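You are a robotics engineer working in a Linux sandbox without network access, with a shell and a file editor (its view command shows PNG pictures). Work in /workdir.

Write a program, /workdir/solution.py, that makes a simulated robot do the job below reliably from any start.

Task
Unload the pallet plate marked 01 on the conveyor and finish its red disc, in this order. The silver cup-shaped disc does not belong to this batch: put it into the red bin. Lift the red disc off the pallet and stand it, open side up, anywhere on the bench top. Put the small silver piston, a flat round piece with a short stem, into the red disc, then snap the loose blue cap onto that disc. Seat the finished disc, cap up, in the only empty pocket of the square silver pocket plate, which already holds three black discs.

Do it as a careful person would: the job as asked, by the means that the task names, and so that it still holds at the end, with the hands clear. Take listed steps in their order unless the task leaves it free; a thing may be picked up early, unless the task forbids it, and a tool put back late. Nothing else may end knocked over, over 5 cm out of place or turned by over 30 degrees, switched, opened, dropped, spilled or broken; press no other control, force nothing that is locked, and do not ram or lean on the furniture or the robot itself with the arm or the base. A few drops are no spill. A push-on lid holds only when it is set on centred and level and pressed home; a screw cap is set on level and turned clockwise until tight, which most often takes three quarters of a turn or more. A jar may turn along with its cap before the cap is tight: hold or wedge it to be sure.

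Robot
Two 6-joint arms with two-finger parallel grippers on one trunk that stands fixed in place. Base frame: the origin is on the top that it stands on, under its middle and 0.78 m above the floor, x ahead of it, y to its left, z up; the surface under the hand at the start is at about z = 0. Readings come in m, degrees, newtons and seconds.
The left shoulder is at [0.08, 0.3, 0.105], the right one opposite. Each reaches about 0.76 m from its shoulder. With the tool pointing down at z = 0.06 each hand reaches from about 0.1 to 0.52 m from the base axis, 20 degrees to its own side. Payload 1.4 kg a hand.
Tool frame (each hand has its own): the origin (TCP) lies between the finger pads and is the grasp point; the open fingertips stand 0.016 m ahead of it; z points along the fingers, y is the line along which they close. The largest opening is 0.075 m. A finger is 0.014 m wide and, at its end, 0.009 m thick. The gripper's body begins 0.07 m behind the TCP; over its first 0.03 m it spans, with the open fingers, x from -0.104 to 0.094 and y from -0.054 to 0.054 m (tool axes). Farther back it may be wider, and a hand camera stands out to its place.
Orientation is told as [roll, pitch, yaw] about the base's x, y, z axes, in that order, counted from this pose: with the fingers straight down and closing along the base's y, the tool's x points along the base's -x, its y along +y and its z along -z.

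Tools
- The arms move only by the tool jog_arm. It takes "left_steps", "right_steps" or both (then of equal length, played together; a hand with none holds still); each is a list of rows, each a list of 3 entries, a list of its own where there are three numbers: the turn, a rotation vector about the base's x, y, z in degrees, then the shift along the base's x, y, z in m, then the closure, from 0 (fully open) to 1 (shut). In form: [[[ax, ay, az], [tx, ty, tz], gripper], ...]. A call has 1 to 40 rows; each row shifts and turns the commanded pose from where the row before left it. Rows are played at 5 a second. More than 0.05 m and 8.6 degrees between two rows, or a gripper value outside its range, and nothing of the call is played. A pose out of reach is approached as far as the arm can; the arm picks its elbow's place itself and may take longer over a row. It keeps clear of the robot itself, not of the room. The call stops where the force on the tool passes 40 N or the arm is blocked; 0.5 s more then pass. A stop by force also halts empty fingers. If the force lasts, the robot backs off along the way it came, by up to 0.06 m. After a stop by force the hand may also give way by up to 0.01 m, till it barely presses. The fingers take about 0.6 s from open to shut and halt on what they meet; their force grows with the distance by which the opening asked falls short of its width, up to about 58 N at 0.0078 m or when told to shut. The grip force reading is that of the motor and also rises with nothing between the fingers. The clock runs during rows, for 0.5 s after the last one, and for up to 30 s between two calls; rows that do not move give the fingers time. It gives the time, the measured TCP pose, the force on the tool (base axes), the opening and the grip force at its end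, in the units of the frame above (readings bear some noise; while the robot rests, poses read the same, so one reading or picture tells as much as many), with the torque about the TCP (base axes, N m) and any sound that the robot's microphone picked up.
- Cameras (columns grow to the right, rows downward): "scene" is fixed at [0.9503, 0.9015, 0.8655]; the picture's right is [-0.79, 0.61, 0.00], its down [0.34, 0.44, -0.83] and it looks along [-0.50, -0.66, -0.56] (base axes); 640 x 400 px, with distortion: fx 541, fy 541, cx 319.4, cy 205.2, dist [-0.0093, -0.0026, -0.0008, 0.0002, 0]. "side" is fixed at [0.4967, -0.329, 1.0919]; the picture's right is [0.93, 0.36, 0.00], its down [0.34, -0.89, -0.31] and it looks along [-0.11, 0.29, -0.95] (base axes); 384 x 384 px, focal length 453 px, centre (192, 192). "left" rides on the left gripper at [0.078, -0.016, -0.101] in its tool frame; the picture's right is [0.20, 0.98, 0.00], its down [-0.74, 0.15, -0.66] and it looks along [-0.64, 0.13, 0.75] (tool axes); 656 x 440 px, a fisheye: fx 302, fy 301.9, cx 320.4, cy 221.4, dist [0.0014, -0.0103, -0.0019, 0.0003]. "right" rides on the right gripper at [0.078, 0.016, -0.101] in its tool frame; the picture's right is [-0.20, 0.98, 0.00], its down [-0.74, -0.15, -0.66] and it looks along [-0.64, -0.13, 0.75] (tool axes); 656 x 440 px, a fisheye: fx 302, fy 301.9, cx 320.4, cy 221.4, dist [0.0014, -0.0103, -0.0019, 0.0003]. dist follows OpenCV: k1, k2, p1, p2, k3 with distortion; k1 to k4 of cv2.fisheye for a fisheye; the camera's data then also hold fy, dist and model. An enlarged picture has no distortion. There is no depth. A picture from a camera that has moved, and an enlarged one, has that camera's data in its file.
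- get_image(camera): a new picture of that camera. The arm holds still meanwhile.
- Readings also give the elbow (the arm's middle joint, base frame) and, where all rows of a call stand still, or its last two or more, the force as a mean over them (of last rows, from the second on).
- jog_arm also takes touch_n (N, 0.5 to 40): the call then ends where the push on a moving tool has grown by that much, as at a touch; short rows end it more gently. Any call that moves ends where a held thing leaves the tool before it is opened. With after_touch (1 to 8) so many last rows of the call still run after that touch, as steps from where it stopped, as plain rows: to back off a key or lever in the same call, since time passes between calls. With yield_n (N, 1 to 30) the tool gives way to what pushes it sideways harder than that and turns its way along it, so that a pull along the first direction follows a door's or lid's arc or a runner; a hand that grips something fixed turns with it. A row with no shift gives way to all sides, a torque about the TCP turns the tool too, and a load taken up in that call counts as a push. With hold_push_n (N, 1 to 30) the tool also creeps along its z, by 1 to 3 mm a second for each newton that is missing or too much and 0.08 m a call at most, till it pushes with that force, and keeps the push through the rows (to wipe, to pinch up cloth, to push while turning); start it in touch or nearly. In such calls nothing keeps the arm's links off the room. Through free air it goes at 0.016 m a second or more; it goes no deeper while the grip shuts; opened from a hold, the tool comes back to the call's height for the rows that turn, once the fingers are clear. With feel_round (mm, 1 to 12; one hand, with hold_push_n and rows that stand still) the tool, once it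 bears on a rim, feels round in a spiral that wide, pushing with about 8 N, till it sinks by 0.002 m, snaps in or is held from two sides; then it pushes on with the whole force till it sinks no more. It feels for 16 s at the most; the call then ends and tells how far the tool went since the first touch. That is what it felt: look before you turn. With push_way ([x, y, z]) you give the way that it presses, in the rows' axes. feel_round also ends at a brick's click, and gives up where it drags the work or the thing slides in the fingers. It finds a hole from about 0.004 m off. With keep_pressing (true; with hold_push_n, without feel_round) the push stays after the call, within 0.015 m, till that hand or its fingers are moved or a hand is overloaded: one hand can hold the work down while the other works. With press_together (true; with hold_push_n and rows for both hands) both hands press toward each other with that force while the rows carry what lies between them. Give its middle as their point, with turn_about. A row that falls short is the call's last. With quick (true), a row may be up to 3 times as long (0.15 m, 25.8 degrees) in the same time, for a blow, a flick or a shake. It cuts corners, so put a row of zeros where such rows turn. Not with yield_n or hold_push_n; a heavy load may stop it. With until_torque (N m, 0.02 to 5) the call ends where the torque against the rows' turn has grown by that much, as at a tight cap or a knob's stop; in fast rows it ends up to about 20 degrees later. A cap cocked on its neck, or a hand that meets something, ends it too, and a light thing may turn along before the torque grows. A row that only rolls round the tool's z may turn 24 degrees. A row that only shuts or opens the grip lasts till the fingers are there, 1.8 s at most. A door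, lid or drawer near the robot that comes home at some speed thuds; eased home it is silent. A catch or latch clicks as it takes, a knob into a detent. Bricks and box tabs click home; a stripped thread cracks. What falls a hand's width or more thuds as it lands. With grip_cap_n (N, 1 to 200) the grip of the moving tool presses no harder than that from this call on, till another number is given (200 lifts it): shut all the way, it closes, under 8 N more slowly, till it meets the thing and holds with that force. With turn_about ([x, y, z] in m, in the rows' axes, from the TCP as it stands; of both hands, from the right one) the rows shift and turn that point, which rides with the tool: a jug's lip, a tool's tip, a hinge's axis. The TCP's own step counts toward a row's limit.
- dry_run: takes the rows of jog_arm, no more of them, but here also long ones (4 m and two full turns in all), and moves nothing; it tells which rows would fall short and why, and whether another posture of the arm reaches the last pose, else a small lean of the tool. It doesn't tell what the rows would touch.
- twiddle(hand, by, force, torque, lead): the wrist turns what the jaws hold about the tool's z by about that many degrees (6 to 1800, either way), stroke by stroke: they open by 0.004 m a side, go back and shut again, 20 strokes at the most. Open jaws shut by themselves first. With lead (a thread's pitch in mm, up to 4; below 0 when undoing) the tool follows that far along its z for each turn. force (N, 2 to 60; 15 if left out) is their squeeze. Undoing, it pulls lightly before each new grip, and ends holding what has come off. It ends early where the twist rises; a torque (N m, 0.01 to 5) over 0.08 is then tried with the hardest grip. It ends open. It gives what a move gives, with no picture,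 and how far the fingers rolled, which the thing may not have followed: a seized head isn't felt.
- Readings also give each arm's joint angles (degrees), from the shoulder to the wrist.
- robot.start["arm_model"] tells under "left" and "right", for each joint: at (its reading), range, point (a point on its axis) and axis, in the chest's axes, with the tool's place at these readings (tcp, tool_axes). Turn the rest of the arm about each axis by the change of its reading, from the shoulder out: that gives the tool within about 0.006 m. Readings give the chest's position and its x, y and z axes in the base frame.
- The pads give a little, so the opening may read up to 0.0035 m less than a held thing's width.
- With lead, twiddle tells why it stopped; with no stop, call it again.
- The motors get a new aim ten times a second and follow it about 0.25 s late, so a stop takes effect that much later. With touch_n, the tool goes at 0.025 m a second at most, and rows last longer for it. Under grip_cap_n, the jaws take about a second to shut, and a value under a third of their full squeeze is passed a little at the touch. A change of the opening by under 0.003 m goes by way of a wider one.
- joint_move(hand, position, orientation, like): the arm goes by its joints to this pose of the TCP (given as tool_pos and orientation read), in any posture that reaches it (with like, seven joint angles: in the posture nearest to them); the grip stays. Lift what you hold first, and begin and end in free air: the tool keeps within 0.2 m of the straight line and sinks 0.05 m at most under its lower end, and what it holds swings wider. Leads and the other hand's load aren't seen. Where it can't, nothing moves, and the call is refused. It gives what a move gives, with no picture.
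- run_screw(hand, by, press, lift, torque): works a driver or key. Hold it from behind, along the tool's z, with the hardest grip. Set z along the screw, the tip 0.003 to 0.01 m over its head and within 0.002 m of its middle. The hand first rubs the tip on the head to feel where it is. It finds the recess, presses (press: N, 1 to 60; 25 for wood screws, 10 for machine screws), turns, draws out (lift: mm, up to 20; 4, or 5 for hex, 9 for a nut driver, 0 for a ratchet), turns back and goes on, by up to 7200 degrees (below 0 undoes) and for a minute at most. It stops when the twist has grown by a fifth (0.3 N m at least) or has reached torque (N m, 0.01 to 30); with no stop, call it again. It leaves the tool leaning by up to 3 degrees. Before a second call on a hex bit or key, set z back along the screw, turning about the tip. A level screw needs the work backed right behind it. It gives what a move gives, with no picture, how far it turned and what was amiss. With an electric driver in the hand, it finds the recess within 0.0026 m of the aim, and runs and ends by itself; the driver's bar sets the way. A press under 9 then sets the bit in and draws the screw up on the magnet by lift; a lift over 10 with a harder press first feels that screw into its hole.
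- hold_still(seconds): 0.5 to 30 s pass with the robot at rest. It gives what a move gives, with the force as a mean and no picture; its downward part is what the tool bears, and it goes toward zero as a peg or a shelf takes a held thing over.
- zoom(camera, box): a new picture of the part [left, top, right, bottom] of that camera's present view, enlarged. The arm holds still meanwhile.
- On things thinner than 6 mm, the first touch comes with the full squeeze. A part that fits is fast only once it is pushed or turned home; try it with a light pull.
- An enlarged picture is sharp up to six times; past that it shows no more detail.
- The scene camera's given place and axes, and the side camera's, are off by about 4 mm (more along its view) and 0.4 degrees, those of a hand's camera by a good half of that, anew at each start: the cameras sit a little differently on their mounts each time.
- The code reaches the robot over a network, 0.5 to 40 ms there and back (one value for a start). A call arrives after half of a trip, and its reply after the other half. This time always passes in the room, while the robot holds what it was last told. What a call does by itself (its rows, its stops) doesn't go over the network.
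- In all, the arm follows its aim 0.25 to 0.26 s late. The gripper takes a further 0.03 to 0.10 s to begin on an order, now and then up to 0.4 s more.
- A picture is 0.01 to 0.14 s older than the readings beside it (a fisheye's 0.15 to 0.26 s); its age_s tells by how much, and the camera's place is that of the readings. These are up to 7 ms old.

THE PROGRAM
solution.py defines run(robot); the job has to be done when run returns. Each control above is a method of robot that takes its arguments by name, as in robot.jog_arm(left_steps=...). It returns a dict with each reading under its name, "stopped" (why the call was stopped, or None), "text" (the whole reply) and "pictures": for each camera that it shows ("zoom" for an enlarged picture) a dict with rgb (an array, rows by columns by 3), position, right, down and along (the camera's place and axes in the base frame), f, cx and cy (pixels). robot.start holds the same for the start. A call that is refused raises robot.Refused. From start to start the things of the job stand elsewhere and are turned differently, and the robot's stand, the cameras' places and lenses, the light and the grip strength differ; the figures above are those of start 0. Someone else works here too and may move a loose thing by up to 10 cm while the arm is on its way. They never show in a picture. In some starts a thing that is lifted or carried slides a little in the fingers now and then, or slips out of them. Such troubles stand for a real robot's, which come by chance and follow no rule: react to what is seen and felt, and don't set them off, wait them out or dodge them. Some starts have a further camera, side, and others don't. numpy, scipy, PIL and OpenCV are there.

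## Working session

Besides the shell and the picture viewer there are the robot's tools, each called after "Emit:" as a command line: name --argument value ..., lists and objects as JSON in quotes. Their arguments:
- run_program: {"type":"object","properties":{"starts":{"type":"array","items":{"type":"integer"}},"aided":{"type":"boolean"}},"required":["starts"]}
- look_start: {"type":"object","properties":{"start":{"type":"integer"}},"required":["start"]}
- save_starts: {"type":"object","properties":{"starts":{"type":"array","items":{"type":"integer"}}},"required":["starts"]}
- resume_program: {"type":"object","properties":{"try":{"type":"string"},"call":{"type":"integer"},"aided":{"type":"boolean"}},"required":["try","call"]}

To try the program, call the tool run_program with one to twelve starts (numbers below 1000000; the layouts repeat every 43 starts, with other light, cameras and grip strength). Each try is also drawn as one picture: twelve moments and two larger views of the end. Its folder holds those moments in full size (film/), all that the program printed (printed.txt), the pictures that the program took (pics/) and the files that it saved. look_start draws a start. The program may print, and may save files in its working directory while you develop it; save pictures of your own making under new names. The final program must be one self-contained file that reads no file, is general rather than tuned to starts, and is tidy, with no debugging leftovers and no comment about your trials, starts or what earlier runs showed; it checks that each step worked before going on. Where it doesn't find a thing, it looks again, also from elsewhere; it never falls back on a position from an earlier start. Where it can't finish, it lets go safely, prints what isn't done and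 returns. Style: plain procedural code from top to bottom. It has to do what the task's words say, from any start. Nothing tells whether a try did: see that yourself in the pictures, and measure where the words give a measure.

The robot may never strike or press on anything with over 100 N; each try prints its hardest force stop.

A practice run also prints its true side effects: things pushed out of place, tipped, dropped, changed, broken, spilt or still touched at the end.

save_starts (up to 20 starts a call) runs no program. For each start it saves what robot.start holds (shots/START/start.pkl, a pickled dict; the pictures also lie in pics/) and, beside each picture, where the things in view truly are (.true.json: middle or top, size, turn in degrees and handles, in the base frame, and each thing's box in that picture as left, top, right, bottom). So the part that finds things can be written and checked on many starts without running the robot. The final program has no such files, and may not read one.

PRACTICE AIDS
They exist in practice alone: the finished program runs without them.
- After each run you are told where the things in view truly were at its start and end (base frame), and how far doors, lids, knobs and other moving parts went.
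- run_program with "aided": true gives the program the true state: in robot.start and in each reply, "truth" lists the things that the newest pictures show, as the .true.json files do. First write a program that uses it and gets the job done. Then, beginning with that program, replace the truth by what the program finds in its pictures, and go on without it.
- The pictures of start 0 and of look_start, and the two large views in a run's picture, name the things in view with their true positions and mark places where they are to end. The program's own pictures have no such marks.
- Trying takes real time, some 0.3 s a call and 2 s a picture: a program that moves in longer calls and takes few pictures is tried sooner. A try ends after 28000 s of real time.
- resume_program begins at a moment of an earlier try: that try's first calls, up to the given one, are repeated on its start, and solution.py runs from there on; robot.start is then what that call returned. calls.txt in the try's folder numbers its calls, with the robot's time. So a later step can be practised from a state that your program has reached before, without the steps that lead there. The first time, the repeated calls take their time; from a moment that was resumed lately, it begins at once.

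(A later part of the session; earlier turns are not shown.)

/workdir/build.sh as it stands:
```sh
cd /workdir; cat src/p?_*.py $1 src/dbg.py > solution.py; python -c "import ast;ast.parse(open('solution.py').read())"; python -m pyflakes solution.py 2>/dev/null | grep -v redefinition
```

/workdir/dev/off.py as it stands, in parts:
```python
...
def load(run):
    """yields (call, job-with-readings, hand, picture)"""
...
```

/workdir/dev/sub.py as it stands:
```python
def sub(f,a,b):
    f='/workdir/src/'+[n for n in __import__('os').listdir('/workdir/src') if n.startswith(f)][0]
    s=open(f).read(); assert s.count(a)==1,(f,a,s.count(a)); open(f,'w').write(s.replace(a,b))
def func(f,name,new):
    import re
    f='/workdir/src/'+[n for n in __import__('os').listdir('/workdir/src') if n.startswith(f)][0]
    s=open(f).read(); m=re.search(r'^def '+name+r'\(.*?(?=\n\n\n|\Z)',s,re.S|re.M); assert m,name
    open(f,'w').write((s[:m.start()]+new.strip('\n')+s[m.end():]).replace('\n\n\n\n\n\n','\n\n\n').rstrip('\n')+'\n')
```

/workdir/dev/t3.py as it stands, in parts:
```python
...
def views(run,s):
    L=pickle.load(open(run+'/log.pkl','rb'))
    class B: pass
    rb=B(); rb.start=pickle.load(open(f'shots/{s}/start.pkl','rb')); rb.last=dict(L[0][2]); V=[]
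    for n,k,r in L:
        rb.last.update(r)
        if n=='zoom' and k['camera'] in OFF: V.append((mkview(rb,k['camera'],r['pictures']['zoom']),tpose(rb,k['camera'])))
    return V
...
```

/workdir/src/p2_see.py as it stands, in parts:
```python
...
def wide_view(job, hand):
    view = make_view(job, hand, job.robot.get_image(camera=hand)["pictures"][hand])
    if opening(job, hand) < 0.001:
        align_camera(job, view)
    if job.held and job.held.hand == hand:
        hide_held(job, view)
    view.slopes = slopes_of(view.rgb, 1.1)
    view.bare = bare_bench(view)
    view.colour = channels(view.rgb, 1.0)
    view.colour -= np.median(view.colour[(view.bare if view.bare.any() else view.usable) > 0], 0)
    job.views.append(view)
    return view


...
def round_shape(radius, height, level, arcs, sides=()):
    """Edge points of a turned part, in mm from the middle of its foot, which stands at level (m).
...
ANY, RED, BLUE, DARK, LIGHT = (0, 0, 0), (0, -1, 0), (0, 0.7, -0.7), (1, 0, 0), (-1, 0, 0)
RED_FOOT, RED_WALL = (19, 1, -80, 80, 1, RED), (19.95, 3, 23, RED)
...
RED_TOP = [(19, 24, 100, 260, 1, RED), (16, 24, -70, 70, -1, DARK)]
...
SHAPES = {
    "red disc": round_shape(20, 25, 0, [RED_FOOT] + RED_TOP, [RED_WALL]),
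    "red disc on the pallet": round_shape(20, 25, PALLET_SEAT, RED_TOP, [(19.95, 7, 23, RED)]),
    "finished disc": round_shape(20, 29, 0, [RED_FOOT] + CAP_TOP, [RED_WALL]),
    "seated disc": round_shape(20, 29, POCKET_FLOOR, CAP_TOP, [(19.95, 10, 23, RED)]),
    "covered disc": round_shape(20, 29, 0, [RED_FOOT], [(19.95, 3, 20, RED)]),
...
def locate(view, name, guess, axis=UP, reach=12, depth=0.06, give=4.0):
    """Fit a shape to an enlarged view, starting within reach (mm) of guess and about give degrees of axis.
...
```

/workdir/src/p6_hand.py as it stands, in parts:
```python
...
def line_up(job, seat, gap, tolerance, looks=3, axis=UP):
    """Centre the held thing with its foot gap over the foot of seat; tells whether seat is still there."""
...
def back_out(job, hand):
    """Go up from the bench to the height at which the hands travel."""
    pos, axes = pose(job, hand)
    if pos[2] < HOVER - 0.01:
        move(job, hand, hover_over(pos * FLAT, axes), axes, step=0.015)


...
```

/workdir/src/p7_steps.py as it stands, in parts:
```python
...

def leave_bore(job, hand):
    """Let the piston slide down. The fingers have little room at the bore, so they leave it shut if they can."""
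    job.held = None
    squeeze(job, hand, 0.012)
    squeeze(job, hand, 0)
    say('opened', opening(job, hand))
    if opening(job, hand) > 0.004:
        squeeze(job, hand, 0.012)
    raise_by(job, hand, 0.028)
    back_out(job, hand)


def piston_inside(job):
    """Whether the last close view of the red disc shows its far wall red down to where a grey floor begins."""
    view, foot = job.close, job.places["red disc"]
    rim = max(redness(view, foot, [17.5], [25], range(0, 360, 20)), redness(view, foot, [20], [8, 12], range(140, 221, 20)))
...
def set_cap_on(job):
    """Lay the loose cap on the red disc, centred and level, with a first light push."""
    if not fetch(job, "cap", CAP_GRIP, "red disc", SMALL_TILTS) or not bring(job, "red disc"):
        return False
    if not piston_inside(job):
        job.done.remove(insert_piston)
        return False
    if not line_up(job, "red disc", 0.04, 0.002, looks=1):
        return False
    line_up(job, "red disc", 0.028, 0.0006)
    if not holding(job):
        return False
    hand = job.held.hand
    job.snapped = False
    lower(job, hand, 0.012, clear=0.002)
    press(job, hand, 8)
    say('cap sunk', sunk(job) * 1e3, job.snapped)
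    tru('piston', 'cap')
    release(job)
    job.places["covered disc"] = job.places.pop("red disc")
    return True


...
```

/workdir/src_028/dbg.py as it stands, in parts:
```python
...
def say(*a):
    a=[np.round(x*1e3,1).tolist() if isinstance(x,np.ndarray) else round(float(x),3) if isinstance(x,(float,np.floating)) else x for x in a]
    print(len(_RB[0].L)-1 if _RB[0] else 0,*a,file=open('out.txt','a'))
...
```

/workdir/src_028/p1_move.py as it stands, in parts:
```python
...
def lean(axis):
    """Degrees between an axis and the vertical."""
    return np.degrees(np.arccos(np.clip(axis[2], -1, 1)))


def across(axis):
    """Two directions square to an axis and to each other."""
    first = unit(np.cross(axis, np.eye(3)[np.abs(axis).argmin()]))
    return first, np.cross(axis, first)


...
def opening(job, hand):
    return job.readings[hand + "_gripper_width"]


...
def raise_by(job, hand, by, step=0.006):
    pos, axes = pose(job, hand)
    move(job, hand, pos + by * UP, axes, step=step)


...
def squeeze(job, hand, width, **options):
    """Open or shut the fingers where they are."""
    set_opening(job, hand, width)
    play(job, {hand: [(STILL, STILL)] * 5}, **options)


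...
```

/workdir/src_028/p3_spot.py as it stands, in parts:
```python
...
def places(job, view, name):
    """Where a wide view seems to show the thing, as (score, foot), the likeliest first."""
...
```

View /workdir/runs/034_start21/film.png

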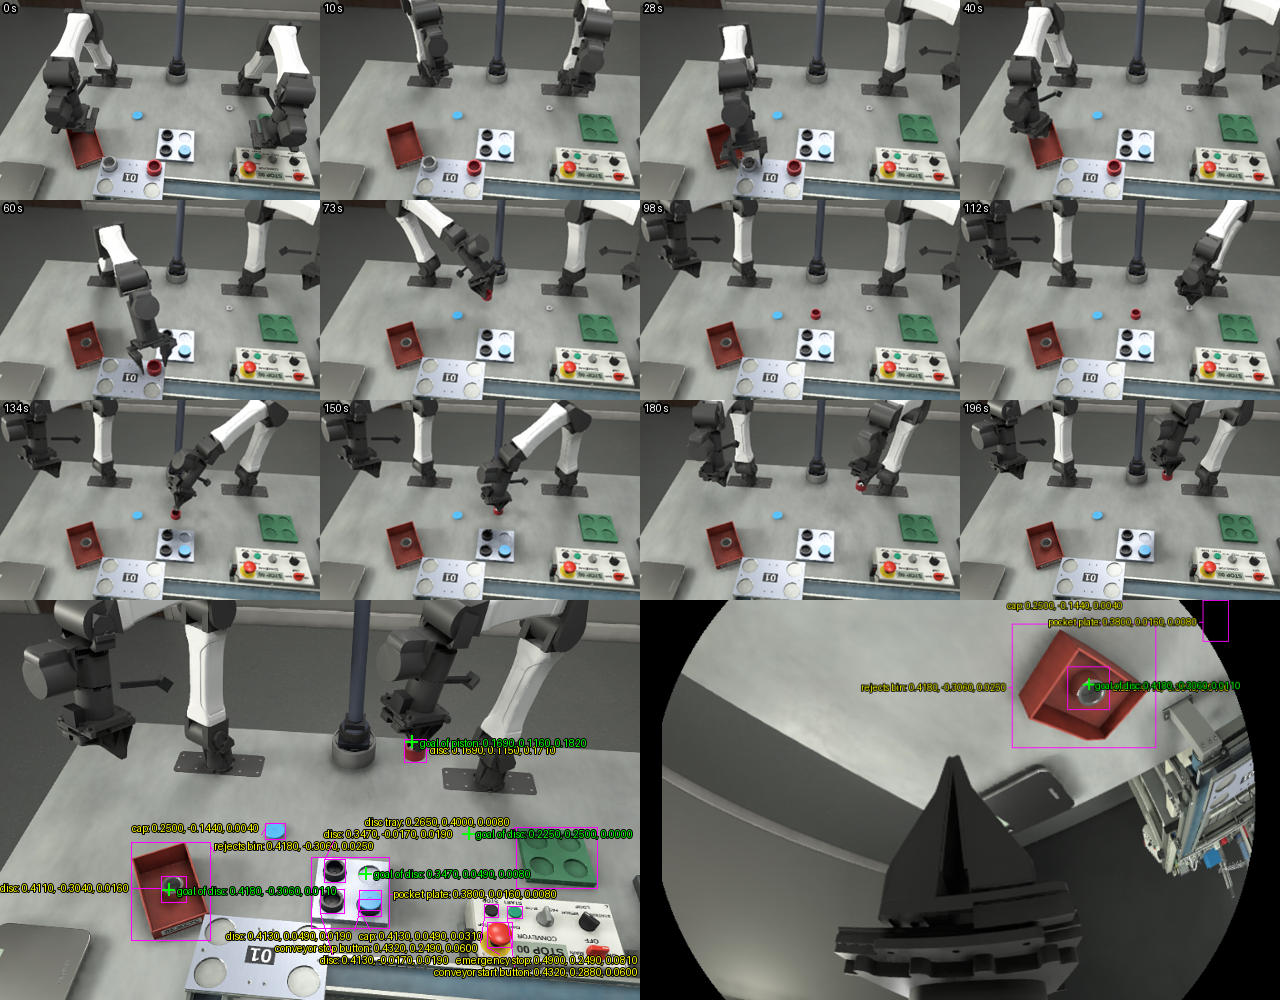

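```bash
cd /workdir; dmesg 2>/dev/null | tail -3 | cut -c1-200; ls runs/034_start21/pics | grep png | sed -n '1,200p' | tr '\n' ' ' | tail -c 900; cat dev/ov.py | head -30; ls runs/034_start21/film
```

```text
000_left.png 000_right.png 000_scene.png 000_side.png 002_left.png 003_zoom.png 004_zoom.png 005_zoom.png 007_zoom.png 008_right.png 010_left.png 011_zoom.png 012_right.png 013_zoom.png 019_right.png 020_zoom.png 022_zoom.png 025_right.png 026_zoom.png 027_zoom.png 031_zoom.png 041_right.png 046_right.png 055_right.png 056_zoom.png 059_zoom.png 068_right.png 071_zoom.png 080_zoom.png 087_left.png 088_zoom.png 095_zoom.png 110_left.png 111_zoom.png 114_zoom.png 137_left.png 138_zoom.png 139_zoom.png 140_zoom.png 142_zoom.png 144_left.png 145_right.png 148_left.png 149_right.png 151_left.png 152_right.png 154_left.png 155_right.png 157_left.png 158_right.png 160_left.png 161_right.png 164_left.png 165_right.png 167_left.png 168_right.png 171_left.png 172_right.png 174_left.png 175_right.png # overlay of a run's pictures: python dev/ov.py RUN [first last] [cols] [scale]
import sys
exec(open('/workdir/dev/off.py').read())
run=sys.argv[1]; run=run if '/' in run else sorted(glob.glob('/workdir/runs/'+run+'*'))[0]
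sel=sys.argv[2] if len(sys.argv)>2 else '0-9999'
want=set()
for p in sel.split(','):
    a=p.split('-'); want|=set(range(int(a[0]),int(a[-1])+1))
cols=int(sys.argv[3]) if len(sys.argv)>3 else 4; sc=float(sys.argv[4]) if len(sys.argv)>4 else .5
L,EX=pickle.load(open(run+'/log.pkl','rb'))
files=[f for f in sorted(glob.glob(run+'/pics/*.png')) if not os.path.basename(f).startswith('000_')]
ims=[];i=0
for n,(name,k,r) in enumerate(L):
    if name in('get_image','zoom'):
        f=files[i]; i+=1
        if n not in want: continue
        im=cv2.imread(f); txt=f'{n} {k["camera"]}'
        for c,tag,e in EX:
            if c==n and tag=='fit':
                for p in e['px']: cv2.circle(im,(int(p[0]*8),int(p[1]*8)),10,(0,255,0),-1,cv2.LINE_AA,3)
                txt+=f' {e["label"][:12]} {e["fit"]:.2f}'
        if k['camera'] in HANDS: im=np.ascontiguousarray(im[::-1,::-1])
        cv2.putText(im,txt,(5,24),0,.8,(0,0,0),4); cv2.putText(im,txt,(5,24),0,.8,(0,255,255),2)
        ims.append(im)
tile(ims,cols,'a.png',sc); print(len(ims))
00_0s.png
01_10s.png
02_28s.png
03_40s.png
04_60s.png
05_73s.png
06_98s.png
07_112s.png
08_134s.png
09_150s.png
10_180s.png
11_196s.png
```

```bash
cd /workdir; python -c "
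import cv2,numpy as np
d='runs/034_start21/'
ims=[cv2.resize(cv2.imread(d+'pics/'+f)[::-1,::-1],(480,400)) for f in ('114_zoom.png','137_left.png','138_zoom.png','140_zoom.png')]
a=cv2.imread(d+'film/09_150s.png'); b=cv2.imread(d+'film/11_196s.png'); print(a.shape)
h,w=a.shape[:2]
ims+= [cv2.resize(a[int(.35*h):int(.7*h),int(.45*w):int(.7*w)],(480,400),interpolation=cv2.INTER_CUBIC),cv2.resize(b[int(.15*h):int(.5*h),int(.52*w):int(.77*w)],(480,400),interpolation=cv2.INTER_CUBIC)]
cv2.imwrite('tmp/a.png',np.vstack([np.hstack(ims[:3]),np.hstack(ims[3:])]))"; sed -n '105,116p' runs/034_start21/calls.txt
```

```text
(400, 640, 3)
105 143.6 s jog_arm
106 144.3 s jog_arm
107 145.0 s jog_arm
108 146.8 s jog_arm
109 148.3 s jog_arm
110 150.0 s jog_arm
111 151.7 s jog_arm
112 153.1 s jog_arm
113 153.9 s dry_run
114 154.8 s jog_arm
115 154.8 s get_image
116 154.9 s zoom
```

View /workdir/tmp/a.png

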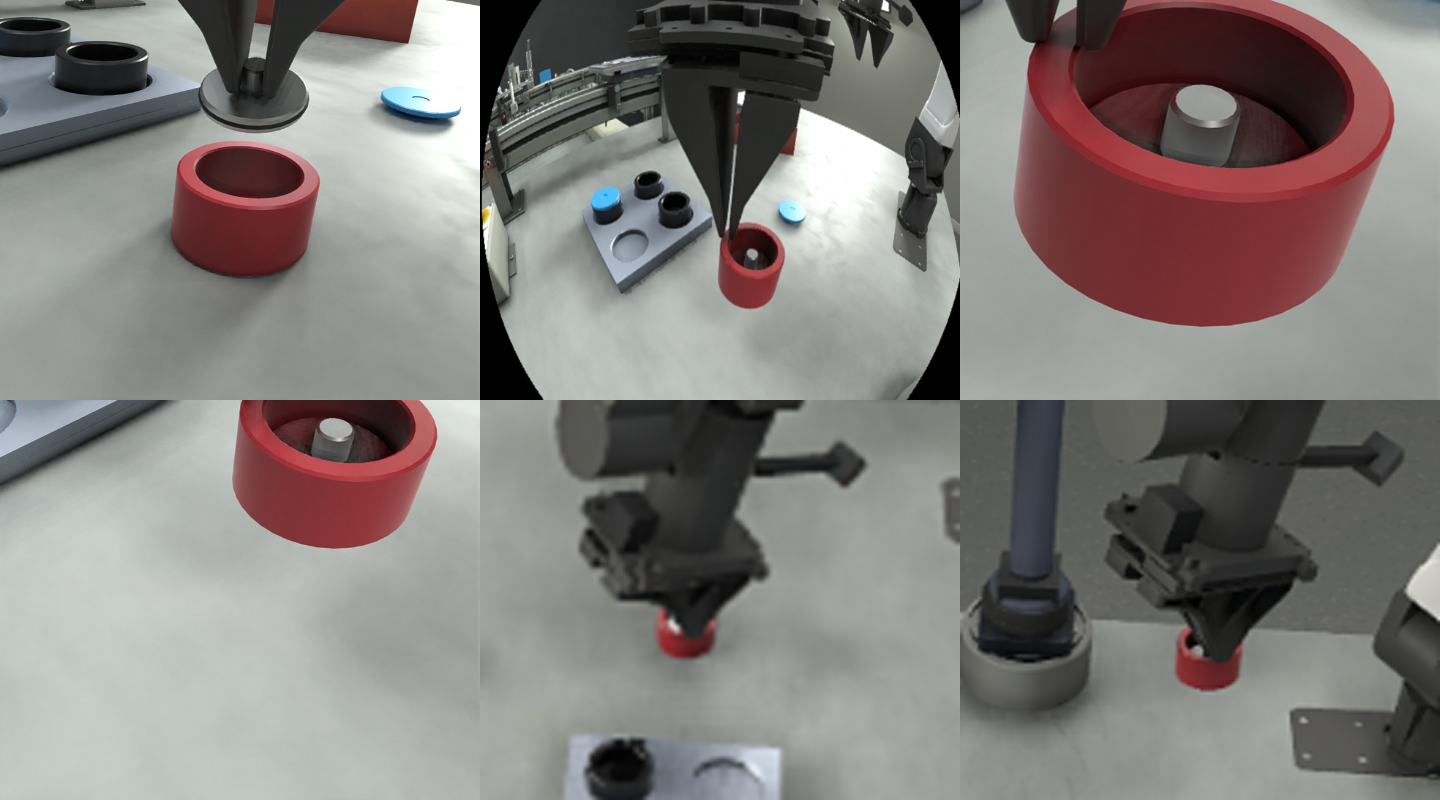

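```bash
cd /workdir; grep -h ' opened ' runs/03[34]*/out.txt | awk '{printf "%s ",$3}'; echo; for s in 26:112:148 34:130:172 29:183:227 19:174:230; do IFS=: read a b c <<< $s; echo == $a; awk -v b=$b -v c=$c '$1>=b && $1<=c' runs/034_start$a/out.txt | grep -v -- '->' | grep -v 'changed by as much' | cut -c1-170; done
```

```text
0.0 0.0 0.0 0.0 0.0 0.0 0.0 0.0 0.0 0.0 0.0 0.0 0.0 0.004 0.0 0.0 0.0 0.0 0.0 0.0 0.0 0.0 0.0 
== 26
112 plan right 15 [0] 0.069 0.069 
112 inside 1.001 0.89 0.175
112    TRUE [('disc', [0.451, -0.246, 0.016], 0), ('disc', [0.22, 0.004, 0.013], 0), ('piston', [0.219, 0.004, 0.013], 0)]
112 ===== snap_cap
114 plan right 5 [-30, 0] 0.274 0.145 
116 confirm right cap [257.5, -152.3, 0.1] [(0.95, [241.0, -150.0, -1.0])]
117    fit r cap 0.974 [243.0, -149.8, -4.2] ax [-0.5, -0.4] d [1.6, 0.1, -3.1] err [-7, 2, -4] 0
119 plan right 20 [60, 0] 0.354 0.256 
122    fit r cap 0.974 [239.0, -148.0, -1.2] ax [0.9, 1.1] d [-2.9, 2.0, 0.7] err [-11, 4, -1] 0
124 touch at 1.588
127 gripped cap 0.038 [2.7, 0.0, 19.6]
130 plan right 20 [0] 0.099 0.069 
132 confirm right red disc [211.1, 7.9, -0.3] [(0.7, [218.0, 20.0, -13.0])]
133    fit r red disc 0.947 [211.0, 10.5, 2.8] ax [-0.3, -0.6] d [-6.9, -9.2, 16.3] err [-9, 6, 3] 0
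133 inside 1.024 0.906 0.274
133    TRUE [('disc', [0.451, -0.246, 0.016], 0), ('disc', [0.22, 0.004, 0.013], 0), ('piston', [0.219, 0.004, 0.013], 0)]
135    fit r held cap 1.0 [210.4, 11.8, 39.2] ax [1.1, -0.3] d [1.1, 2.1, -2.6] err [-9, 8, 0] 1
135    fit r red disc 0.602 [210.2, 10.8, 1.9] ax [-4.9, -6.0] d [-0.1, 1.6, 1.1] err [-10, 7, 2] 0
136 spot [296.0, -248.0, 0.0]
138 spot [292.0, -216.0, 0.0]
140    fit r held cap 1.0 [293.1, -216.0, 83.6] ax [1.0, -0.1] d [-1.5, -0.4, 1.3] err [-5, 6, -1] 1
142 set down [292.4, -215.0, -1.9]
145    fit r cap 0.987 [292.4, -215.2, -1.9] ax [1.2, 0.7] d [0.4, 0.8, -1.9] err [-7, 7, -2] 0
146 ===== snap_cap
148 plan right 15 [0, 0] 0.122 0.053 
== 34
130 plan right 15 [0] 0.061 0.061 
130 inside 0.998 0.766 0.06
130    TRUE [('disc', [0.264, -0.4, 0.016], 0), ('disc', [0.234, -0.046, 0.013], 0), ('piston', [0.234, -0.047, 0.013], 0)]
130 ===== snap_cap
132 plan right 25 [-90, 0] 1.179 1.059 
134 confirm right cap [213.5, -313.5, -0.7] [(0.91, [244.0, -321.0, -1.0])]
135    fit r cap 0.974 [243.9, -322.0, -2.2] ax [0.6, 1.5] d [0.2, -0.7, -0.8] err [-6, -19, -2] 0
137 plan right 25 [-30, 0] 0.302 0.181 
140    fit r cap 0.974 [252.1, -315.8, -2.0] ax [0.1, 1.3] d [5.8, 3.5, -1.1] err [2, -13, -2] 0
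144 touch at 4.775
151 gripped cap 0.038 [5.1, 0.0, 18.7]
154 plan right 25 [0] 0.121 0.061 
156 confirm right red disc [238.2, -53.2, -0.5] [(0.73, [247.0, -37.0, -12.0])]
157    fit r red disc 0.856 [238.3, -45.3, 2.8] ax [0.6, -0.8] d [-8.6, -8.2, 14.6] err [4, 1, 3] 0
157 inside 0.996 0.81 0.128
157    TRUE [('disc', [0.266, -0.404, 0.016], 0), ('disc', [0.234, -0.046, 0.013], 0), ('piston', [0.234, -0.047, 0.013], 0)]
159    fit r held cap 1.0 [239.8, -47.9, 36.4] ax [-0.7, -0.3] d [1.6, 0.7, -5.8] err [5, 2, 0] 1
159    fit r red disc 0.557 [238.7, -44.1, 0.8] ax [-3.8, -6.4] d [0.7, 2.3, -0.1] err [5, 2, 1] 0
160 spot [228.0, 72.0, 0.0]
162 spot [228.0, 72.0, 0.0]
164    fit r held cap 1.0 [226.9, 68.8, 80.5] ax [-0.1, 0.5] d [-0.3, -0.4, 0.5] err [3, 2, 3] 1
166 set down [228.7, 72.7, 2.4]
169    fit r cap 1.0 [226.4, 71.3, 3.8] ax [0.8, -0.4] d [-1.6, -0.7, 3.8] err [2, 3, 4] 0
170 ===== snap_cap
172 plan right 15 [0, 0] 0.143 0.081 
== 29
183 ===== seat_disc
184 plan right 55 [-45] 0.506 0.266 
186 confirm right pocket [514.8, 50.0, 9.4] [(0.73, [507.0, 74.0, 8.0])]
187    fit r pocket 1.0 [507.7, 73.3, 8.6] ax [0.0, -0.3] d [0.5, -0.3, 0.6] err [-6, 0, 1] None
187    empty [-0.15, -0.0, 0.01]
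189 plan left 50 [0] 0.352 0.142 
191 confirm left pocket [508.2, 73.2, 8.3] [(0.73, [517.0, 70.0, 8.0])]
192    fit l pocket 1.0 [517.2, 70.7, 7.7] ax [0.2, -0.9] d [0.4, 1.0, -0.3] err [3, -2, 0] None
192    empty [-0.1, -0.0, 0.01]
193 plan left 55 [0] 0.395 0.155 
195 plan left 40 [0, 15] 0.37 0.072 
197 confirm left finished disc [272.5, 7.3, 0.3] [(0.9, [278.0, 8.0, 4.0])]
198    fit l finished disc 0.993 [281.1, 5.2, 0.8] ax [0.7, -0.3] d [3.2, -3.0, -3.6] err [3, -2, 1] 0
200 plan left 40 [0, 15] 0.371 0.074 
203    fit l finished disc 0.92 [283.6, 6.2, 0.1] ax [0.4, -0.2] d [1.2, 1.1, -0.2] err [6, -1, 0] 0
206 gripped finished disc 0.039 [14.3, 0.0, 26.2]
209 plan left 40 [15] 0.297 0.147 
211 confirm left pocket [516.9, 70.8, 7.8] []
212    fit l pocket 0.989 [518.6, 72.0, 7.8] ax [0.1, -0.6] d [1.7, 1.1, 0.0] err [5, -1, 0] None
212    empty [-0.2, -0.0, 0.01]
214    fit l held finished disc 0.519 [517.0, 71.6, 37.6] ax [-1.6, -0.6] d [5.2, -1.4, -3.8] err [7, 0, 9] 8
214    fit l pocket 0.947 [519.3, 73.0, 7.5] ax [0.5, -1.1] d [0.9, 1.0, -0.5] err [5, 0, -1] None
214    empty [-0.33, -0.02, 0.02]
214 line up [-1.5, -1.4, 34.0] lean 11.091
222 in pocket [0.7, -1.9, 11.2]
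225    fit l seated disc 0.911 [520.6, 70.8, 7.7] ax [-0.5, -0.5] d [1.7, -2.2, 0.1] err [6, -3, 0] 0
225    seated 0.012 0.787 -1.398 0.702
226    TRUE [('disc', [0.413, -0.25, 0.016], 0), ('disc', [0.515, 0.074, 0.021], 0), ('piston', [0.515, 0.074, 0.021], 0), ('cap', [0.515, 0.074, 0.033], 0), ('cap', [0.5
227 real 2576.108 cpu 158.364
== 19
174 ===== seat_disc
175 plan right 15 [0] 0.089 0.089 
177 confirm right pocket [344.3, -0.7, 11.0] [(0.76, [341.0, 4.0, 8.0])]
178    fit r pocket 0.832 [342.1, 3.7, 9.4] ax [-1.2, 1.2] d [0.6, 0.2, 1.4] err [-5, 10, 1] None
178    empty [-0.1, -0.0, 0.01]
179 plan right 15 [15] 0.183 0.183 
181 plan right 15 [0, 0] 0.186 0.064 
183 confirm right finished disc [215.1, -21.6, 0.0] [(0.85, [214.0, -24.0, 7.0])]
184    fit r finished disc 0.978 [215.0, -21.3, -0.3] ax [0.2, 0.2] d [1.3, 2.4, -7.5] err [-4, 12, 0] 0
186 plan right 15 [0, 0] 0.186 0.064 
189    fit r finished disc 0.986 [215.7, -21.8, -0.2] ax [0.2, 0.4] d [0.1, -1.1, -0.1] err [-3, 11, 0] 0
193 gripped finished disc 0.039 [5.8, -0.0, 28.8]
194       # stopped in row 7 (right hand): the held thing left the tool; the commanded pose is now the measured one
195 LOST finished disc 0.0
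195 ===== seat_disc
196 plan right 15 [0] 0.099 0.099 
198 confirm right pocket [342.5, 4.1, 8.4] [(0.79, [344.0, 4.0, 8.0])]
199    fit r pocket 0.926 [344.3, 5.5, 8.3] ax [-0.6, -0.3] d [0.4, 1.1, 0.3] err [-3, 12, 0] None
199    empty [-0.11, -0.0, 0.0]
200 plan right 15 [15] 0.184 0.184 
202 confirm left finished disc None [(0.75, [214.0, -21.0, 12.0])]
203    fit l finished disc 1.0 [218.3, -27.7, 0.7] ax [0.7, -0.9] d [3.8, -6.8, -11.8] err [4, 2, 1] 0
207 plan right 15 [0, 0] 0.168 0.063 
209 confirm right finished disc [221.2, -30.6, 0.8] [(0.82, [210.0, -20.0, 8.0])]
210    fit r finished disc 0.986 [211.2, -17.3, -0.0] ax [-0.0, 0.1] d [1.3, 3.0, -7.5] err [-3, 13, 0] 0
212 plan right 15 [0, 0] 0.169 0.064 
215    fit r finished disc 0.986 [210.6, -17.4, -0.3] ax [0.1, 0.2] d [-0.5, -0.4, -0.3] err [-3, 13, 0] 0
218 gripped finished disc 0.039 [5.7, 0.0, 29.2]
221 plan right 15 [0] 0.105 0.105 
222       # stopped in row 6 (right hand): the held thing left the tool; the commanded pose is now the measured one
223 confirm right pocket [344.4, 5.6, 8.1] [(0.81, [344.0, 6.0, 8.0])]
224    fit r pocket 0.958 [344.7, 6.0, 8.8] ax [-0.6, -0.5] d [0.2, 0.1, 0.8] err [-2, 12, 1] None
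224    empty [-0.17, -0.0, 0.0]
224 LOST finished disc 0.014
224 ===== seat_disc
225 plan right 15 [0] 0.097 0.097 
227 confirm right pocket [345.0, 6.3, 8.2] [(0.85, [345.0, 5.0, 8.0])]
228    fit r pocket 0.958 [344.9, 5.9, 8.8] ax [-0.7, -0.5] d [-0.3, 0.8, 0.8] err [-2, 12, 1] None
228    empty [-0.18, -0.0, 0.01]
229 plan right 15 [-15] 0.221 0.221 
```

```bash
cd /workdir; python dev/ov.py 034_start26 133,135 2 0.8; cp tmp/a.png tmp/b.png; python dev/ov.py 034_start34 157,159 2 0.8; python -c "
import cv2,numpy as np
a,b=cv2.imread('tmp/b.png'),cv2.imread('tmp/a.png'); w=max(a.shape[1],b.shape[1])
cv2.imwrite('tmp/a.png',np.vstack([np.pad(x,((0,0),(0,w-x.shape[1]),(0,0))) for x in (a,b)]))"
```

```text
2
2
```

View /workdir/tmp/a.png

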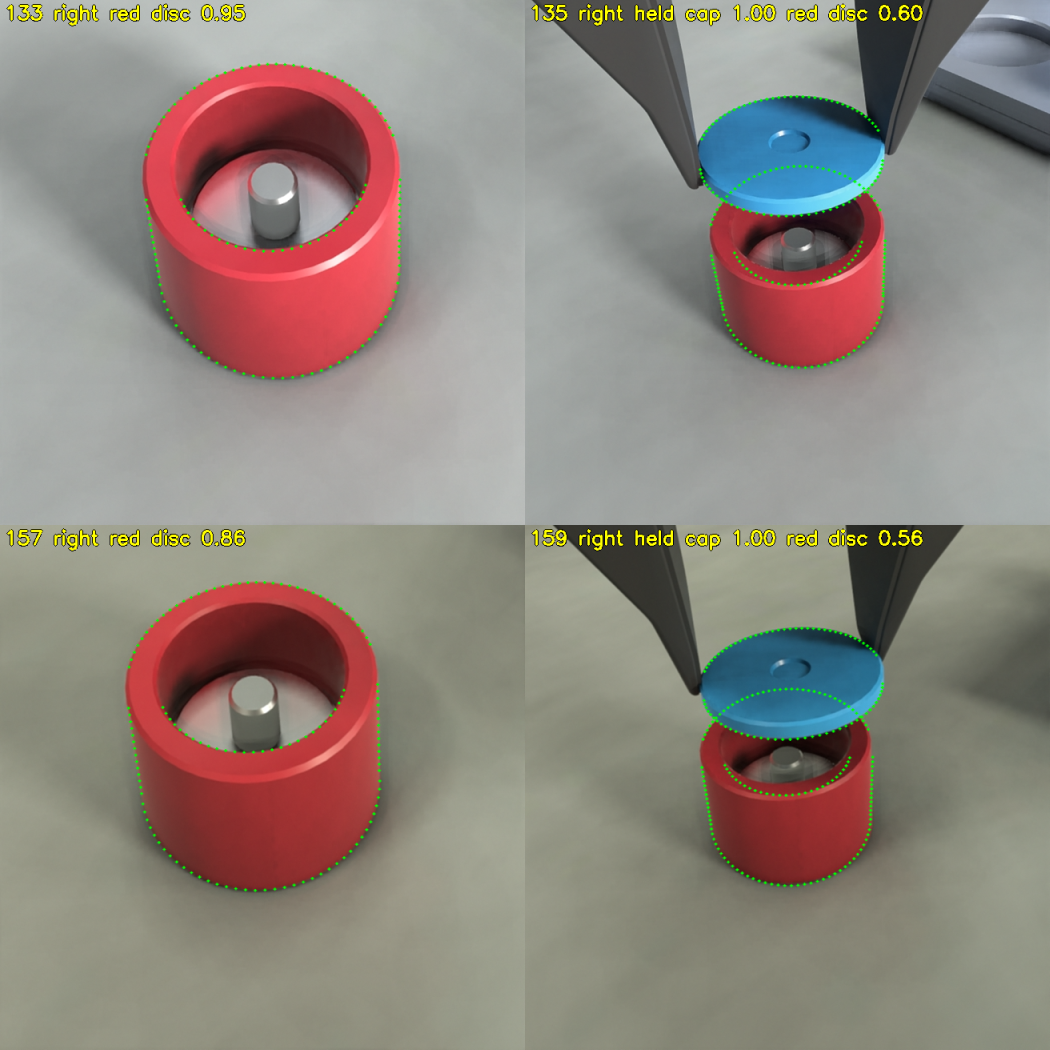

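```bash
cd /workdir; cat dev/off.py; ls dev; grep -l "EX" dev/*.py
```

```text
import pickle,glob,json,os,time,sys
for _f in sorted(glob.glob('/workdir/src/p*.py')): exec(compile(open(_f).read(),_f,'exec'))
def say(*a): pass
def keep(*a,**k): pass
def truth(s):
    T={}
    for f in glob.glob(f'/workdir/shots/{s%43}/pics/*.true.json'):
        for t in json.load(open(f))['things']:
            p=np.array(t.get('centre',t.get('top'))); n=t['name']
            if n=='piston': T['piston']=p*FLAT
            if 'second pocket' in n: T['pocket']=p; T['cap']=p*FLAT+[-.097,-.193,0]
            if n=='rejects bin': T['bin']=p*FLAT; T['binyaw']=t['yaw']
            if n=='disc' and p[2]>.1: T.setdefault('d',[]).append(p*FLAT+.149*UP)
    d=sorted(T.pop('d'),key=lambda p:p[1]); T['silver']=d[0]; T['red']=d[-1]
    return T
def load(run):
    """yields (call, job-with-readings, hand, picture)"""
    L=pickle.load(open(run+'/log.pkl','rb')); L,EX=L if isinstance(L,tuple) else (L,[]); files=sorted(glob.glob(run+'/pics/*.png')); st=dict(L[0][2]); st['pictures']=dict(st['pictures'])
    if 'arm_model' not in st: st=pickle.load(open(f"/workdir/shots/{int(run.split('start')[1])%43}/start.pkl",'rb'))
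    else:
        for c in HANDS: st['pictures'][c]=dict(st['pictures'][c],rgb=cv2.imread(run+f'/pics/000_{c}.png')[:,:,::-1])
    job=new_job(SimpleNamespace(start=st)); files=[f for f in files if not os.path.basename(f).startswith('000_')]; out=[]; i=0
    for n,(name,k,r) in enumerate(L):
        if n==0: continue
        job.readings.update({a:b for a,b in r.items() if a.startswith(('left','right'))})
        if name in('get_image','zoom'):
            f=files[i]; i+=1
            if k['camera'] in HANDS:
                pic=dict(list(r['pictures'].values())[0],rgb=cv2.imread(f)[:,:,::-1].copy())
                v=make_view(job,k['camera'],pic); v.call=n; v.file=f; v.truth=r.get('truth'); out.append(v)
    return job,out,L,EX
def wide(v):
    v.slopes=slopes_of(v.rgb,1.1); v.bare=bare_bench(v); return v
def tile(ims,cols,out,sc=1):
    ims=[cv2.resize(i,None,fx=sc,fy=sc,interpolation=cv2.INTER_AREA) if sc!=1 else i for i in ims]
    H=max(i.shape[0] for i in ims);W=max(i.shape[1] for i in ims)
    ims=[cv2.copyMakeBorder(i,0,H-i.shape[0],0,W-i.shape[1],0) for i in ims]
    while len(ims)%cols: ims.append(np.zeros_like(ims[0]))
    cv2.imwrite('/workdir/tmp/'+out,np.vstack([np.hstack(ims[i:i+cols]) for i in range(0,len(ims),cols)]))
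def mm(v): return np.round(np.asarray(v)*1e3).astype(int).tolist()
def wide(v):
    v.slopes=slopes_of(v.rgb,1.1); v.bare=bare_bench(v); v.colour=channels(v.rgb,1.0); v.colour-=np.median(v.colour[(v.bare if v.bare.any() else v.usable)>0],0); return v
def show(*a,**k): pass
def tru(*a): pass
cal.py
cal2.py
calls.py
cat.py
h.py
kin.py
lay.py
mont.py
o.sh
off.py
ov.py
prof.py
see.py
sub.py
sum.py
t1.py
t10.py
t11.py
t2.py
t3.py
t4.py
t5.py
t6.py
t7.py
t8.py
t9.py
unwrap.py
vis.py
x1.py
x10.py
x11.py
x12.py
x2.py
x3.py
x4.py
x5.py
x6.py
x7.py
x8.py
x9.py
xlib.py
dev/calls.py
dev/off.py
dev/ov.py
dev/t10.py
dev/t11.py
dev/t5.py
dev/t6.py
dev/t7.py
dev/t8.py
dev/t9.py
```

```bash
cd /workdir; cat > dev/refit.py <<'EOF'
# refit stored fits: cases(globpattern,label) -> (tag, view, guess, entry)
exec(open('/workdir/dev/off.py').read())
def cases(pat,label):
    for run in sorted(glob.glob('/workdir/runs/'+pat+'*')):
        if not os.path.exists(run+'/log.pkl'): continue
        L,EX=pickle.load(open(run+'/log.pkl','rb'))
        files=[f for f in sorted(glob.glob(run+'/pics/*.png')) if not os.path.basename(f).startswith('000_')]
        idx={}; i=0
        for n,(name,k,r) in enumerate(L):
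            if name in('get_image','zoom'): idx[n]=files[i]; i+=1
        held={c:e['label'] for c,t,e in EX if t=='fit' and e['label'].startswith('held')}
        for c,t,e in EX:
            if t!='fit' or e['label']!=label or c not in idx: continue
            p=list(L[c][2]['pictures'].values())[0]; rgb=cv2.imread(idx[c])[:,:,::-1].copy()
            up=e['up']; a,b=across(up); R=np.array([a,b,up])
            if np.linalg.det(R)<0: R[1]*=-1
            v=SimpleNamespace(hand=L[c][1]['camera'],rgb=rgb,focal=np.array([p['f'],p.get('fy',p['f'])]),centre=np.array([p['cx'],p['cy']]),fisheye=None,axes=R,eye=-R@e['foot'])
            v.usable=np.unpackbits(e['usable'])[:rgb.shape[0]*rgb.shape[1]].reshape(rgb.shape[:2]).copy()
            v.held=held.get(c); v.truth=L[c][2].get('truth'); v.read=p
            yield run.split('/')[-1]+':%d'%c,v,v.eye+R@e['guess'],e
EOF
cat > tmp/t.py <<'EOF'
exec(open('/workdir/dev/refit.py').read())
C=list(cases('03[34]','red disc'))
def shape(step): return round_shape(20,25,0,[RED_FOOT,RED_TOP[0],(16,24,-70,70,-1,step)],[RED_WALL])
res={}
for key,step in (('dark',DARK),('both',(1,1,0)),('half',(1,.5,0))):
    SHAPES['red disc']=shape(step); out=[]
    for tag,v,g,e in C:
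        s=locate(v,'red disc',g); out.append((s.fit,lean(s.axis),*(s.foot*1e3)))
    res[key]=np.array(out)
held=np.array([str(v.held) for _,v,_,_ in C]); ok=np.max([r[:,0] for r in res.values()],0)>.6
for h in set(held):
    m=(held==h)&ok
    for k,r in res.items(): print(h,k,m.sum(),'fit mean %.3f min %.2f n<.8 %d'%(r[m,0].mean(),r[m,0].min(),(r[m,0]<.8).sum()),'lean med %.2f max %.1f'%(np.median(r[m,1]),r[m,1].max()),'shift rms',np.sqrt((r[m,2:]**2).mean(0)).round(2))
EOF
time python tmp/t.py
```

```text
None dark 59 fit mean 0.959 min 0.61 n<.8 3 lean med 0.52 max 5.6 shift rms [0.1  0.01 0.08]
None both 59 fit mean 0.949 min 0.45 n<.8 3 lean med 0.54 max 3.9 shift rms [1.67 0.1  3.74]
None half 59 fit mean 0.952 min 0.40 n<.8 3 lean med 0.51 max 3.6 shift rms [1.4  0.15 3.12]
held piston dark 22 fit mean 0.978 min 0.82 n<.8 0 lean med 0.46 max 2.4 shift rms [0.02 0.01 0.02]
held piston both 22 fit mean 0.978 min 0.81 n<.8 0 lean med 0.54 max 2.4 shift rms [0.05 0.04 0.03]
held piston half 22 fit mean 0.978 min 0.82 n<.8 0 lean med 0.49 max 2.4 shift rms [0.02 0.02 0.02]
held cap dark 70 fit mean 0.806 min 0.56 n<.8 45 lean med 0.36 max 9.1 shift rms [0.49 0.11 0.61]
held cap both 70 fit mean 0.833 min 0.63 n<.8 42 lean med 0.37 max 9.0 shift rms [0.43 0.08 0.56]
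held cap half 70 fit mean 0.823 min 0.62 n<.8 43 lean med 0.36 max 9.2 shift rms [0.49 0.08 0.6 ]
real	5m23.695s
user	5m7.076s
sys	0m16.483s
```

```bash
cd /workdir; cat > tmp/t.py <<'EOF'
exec(open('/workdir/dev/refit.py').read())
cv2.setNumThreads(1)
C=[c for c in cases('03[34]','red disc') if c[1].held=='held cap']
out=[]
for tag,v,g,e in C:
    s=locate(v,'covered disc',g); out.append((e['fit'],s.fit,lean(s.axis),*(s.foot*1e3),np.linalg.norm(v.eye)*1e3))
r=np.array(out); print(len(r),'old mean',r[:,0].mean(),'new',r[:,1].mean(),r[:,1].min(),'lean',np.median(r[:,2]),r[:,2].max(),'shift mean',r[:,3:6].mean(0).round(2),'rms',np.sqrt((r[:,3:6]**2).mean(0)).round(2))
for (tag,*_),x in zip(C,r):
    if x[1]<.85 or x[2]>2 or np.abs(x[3:6]).max()>.8: print(tag,x.round(2))
EOF
time OMP_NUM_THREADS=1 python tmp/t.py
```

```text
70 old mean 0.8216361856498362 new 0.9826413868747642 0.9354838709677419 lean 0.2923505205181789 1.2869946151603393 shift mean [0.14 0.   0.05] rms [0.35 0.06 0.36]
033_start14:150 [  0.71   0.98   0.33   1.43  -0.25  -0.49 164.51]
034_start16:208 [ 7.6000e-01  1.0000e+00  4.6000e-01  5.3000e-01 -1.4000e-01 -1.5600e+00
  1.6253e+02]
034_start23:151 [ 6.4000e-01  9.8000e-01  3.1000e-01  2.5000e-01  1.5000e-01 -2.1000e+00
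  1.6028e+02]
034_start26:135 [ 6.0000e-01  9.8000e-01  5.6000e-01  1.4700e+00 -3.0000e-02 -2.4000e-01
  1.7142e+02]
034_start34:159 [5.6000e-01 1.0000e+00 6.3000e-01 1.7200e+00 3.4000e-01 8.0000e-02
 1.6864e+02]
real	0m33.683s
user	0m32.674s
sys	0m0.694s
```

```bash
cd /workdir; cat > tmp/e.py <<'EOF'
exec(open('/workdir/dev/sub.py').read())
sub('p7','''    if not line_up(job, "red disc", 0.04, 0.002, looks=1):
        return False
    line_up(job, "red disc", 0.028, 0.0006)
''','''    job.places["covered disc"] = job.places["red disc"]
    if not line_up(job, "covered disc", 0.04, 0.002, looks=1):
        return False
    line_up(job, "covered disc", 0.028, 0.0006)
''')
sub('p7','''    job.places["covered disc"] = job.places.pop("red disc")
    return True''','''    del job.places["red disc"]
    return True''')
func('p7','leave_bore','''
def leave_bore(job, hand):
    """Let the piston slide down. Open fingers would wedge in the bore, so they leave it shut, once nothing is between them."""
    job.held = None
    squeeze(job, hand, 0.012)
    for _ in range(4):
        squeeze(job, hand, 0)
        say('opened', opening(job, hand))
        if opening(job, hand) < 0.0015:
            break
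        squeeze(job, hand, 0.012)
        raise_by(job, hand, 0.004, step=0.002)
    raise_by(job, hand, 0.028)
    back_out(job, hand)
''')
sub('p2','''    job.views.append(view)
''','''    for earlier in job.views:
        earlier.rgb = earlier.slopes = earlier.colour = None
    job.views.append(view)
''')
EOF
python tmp/e.py; grep -n "job.views\|job.lens" src/p*.py | cut -c1-160; sh build.sh
```

```text
src/p2_see.py:148:    for earlier in job.views:
src/p2_see.py:150:    job.views.append(view)
src/p2_see.py:156:    lens = job.lens[hand]
src/p2_see.py:326:    for earlier in job.views + [view]:
src/p4_plan.py:17:    for view in job.views:
src/p5_find.py:158:    if not plan or not confirm(job, job.views[-1], "silver disc on the pallet"):
src/p9_job.py:15:        job.lens[hand] = make_view(job, hand, start["pictures"][hand])
```

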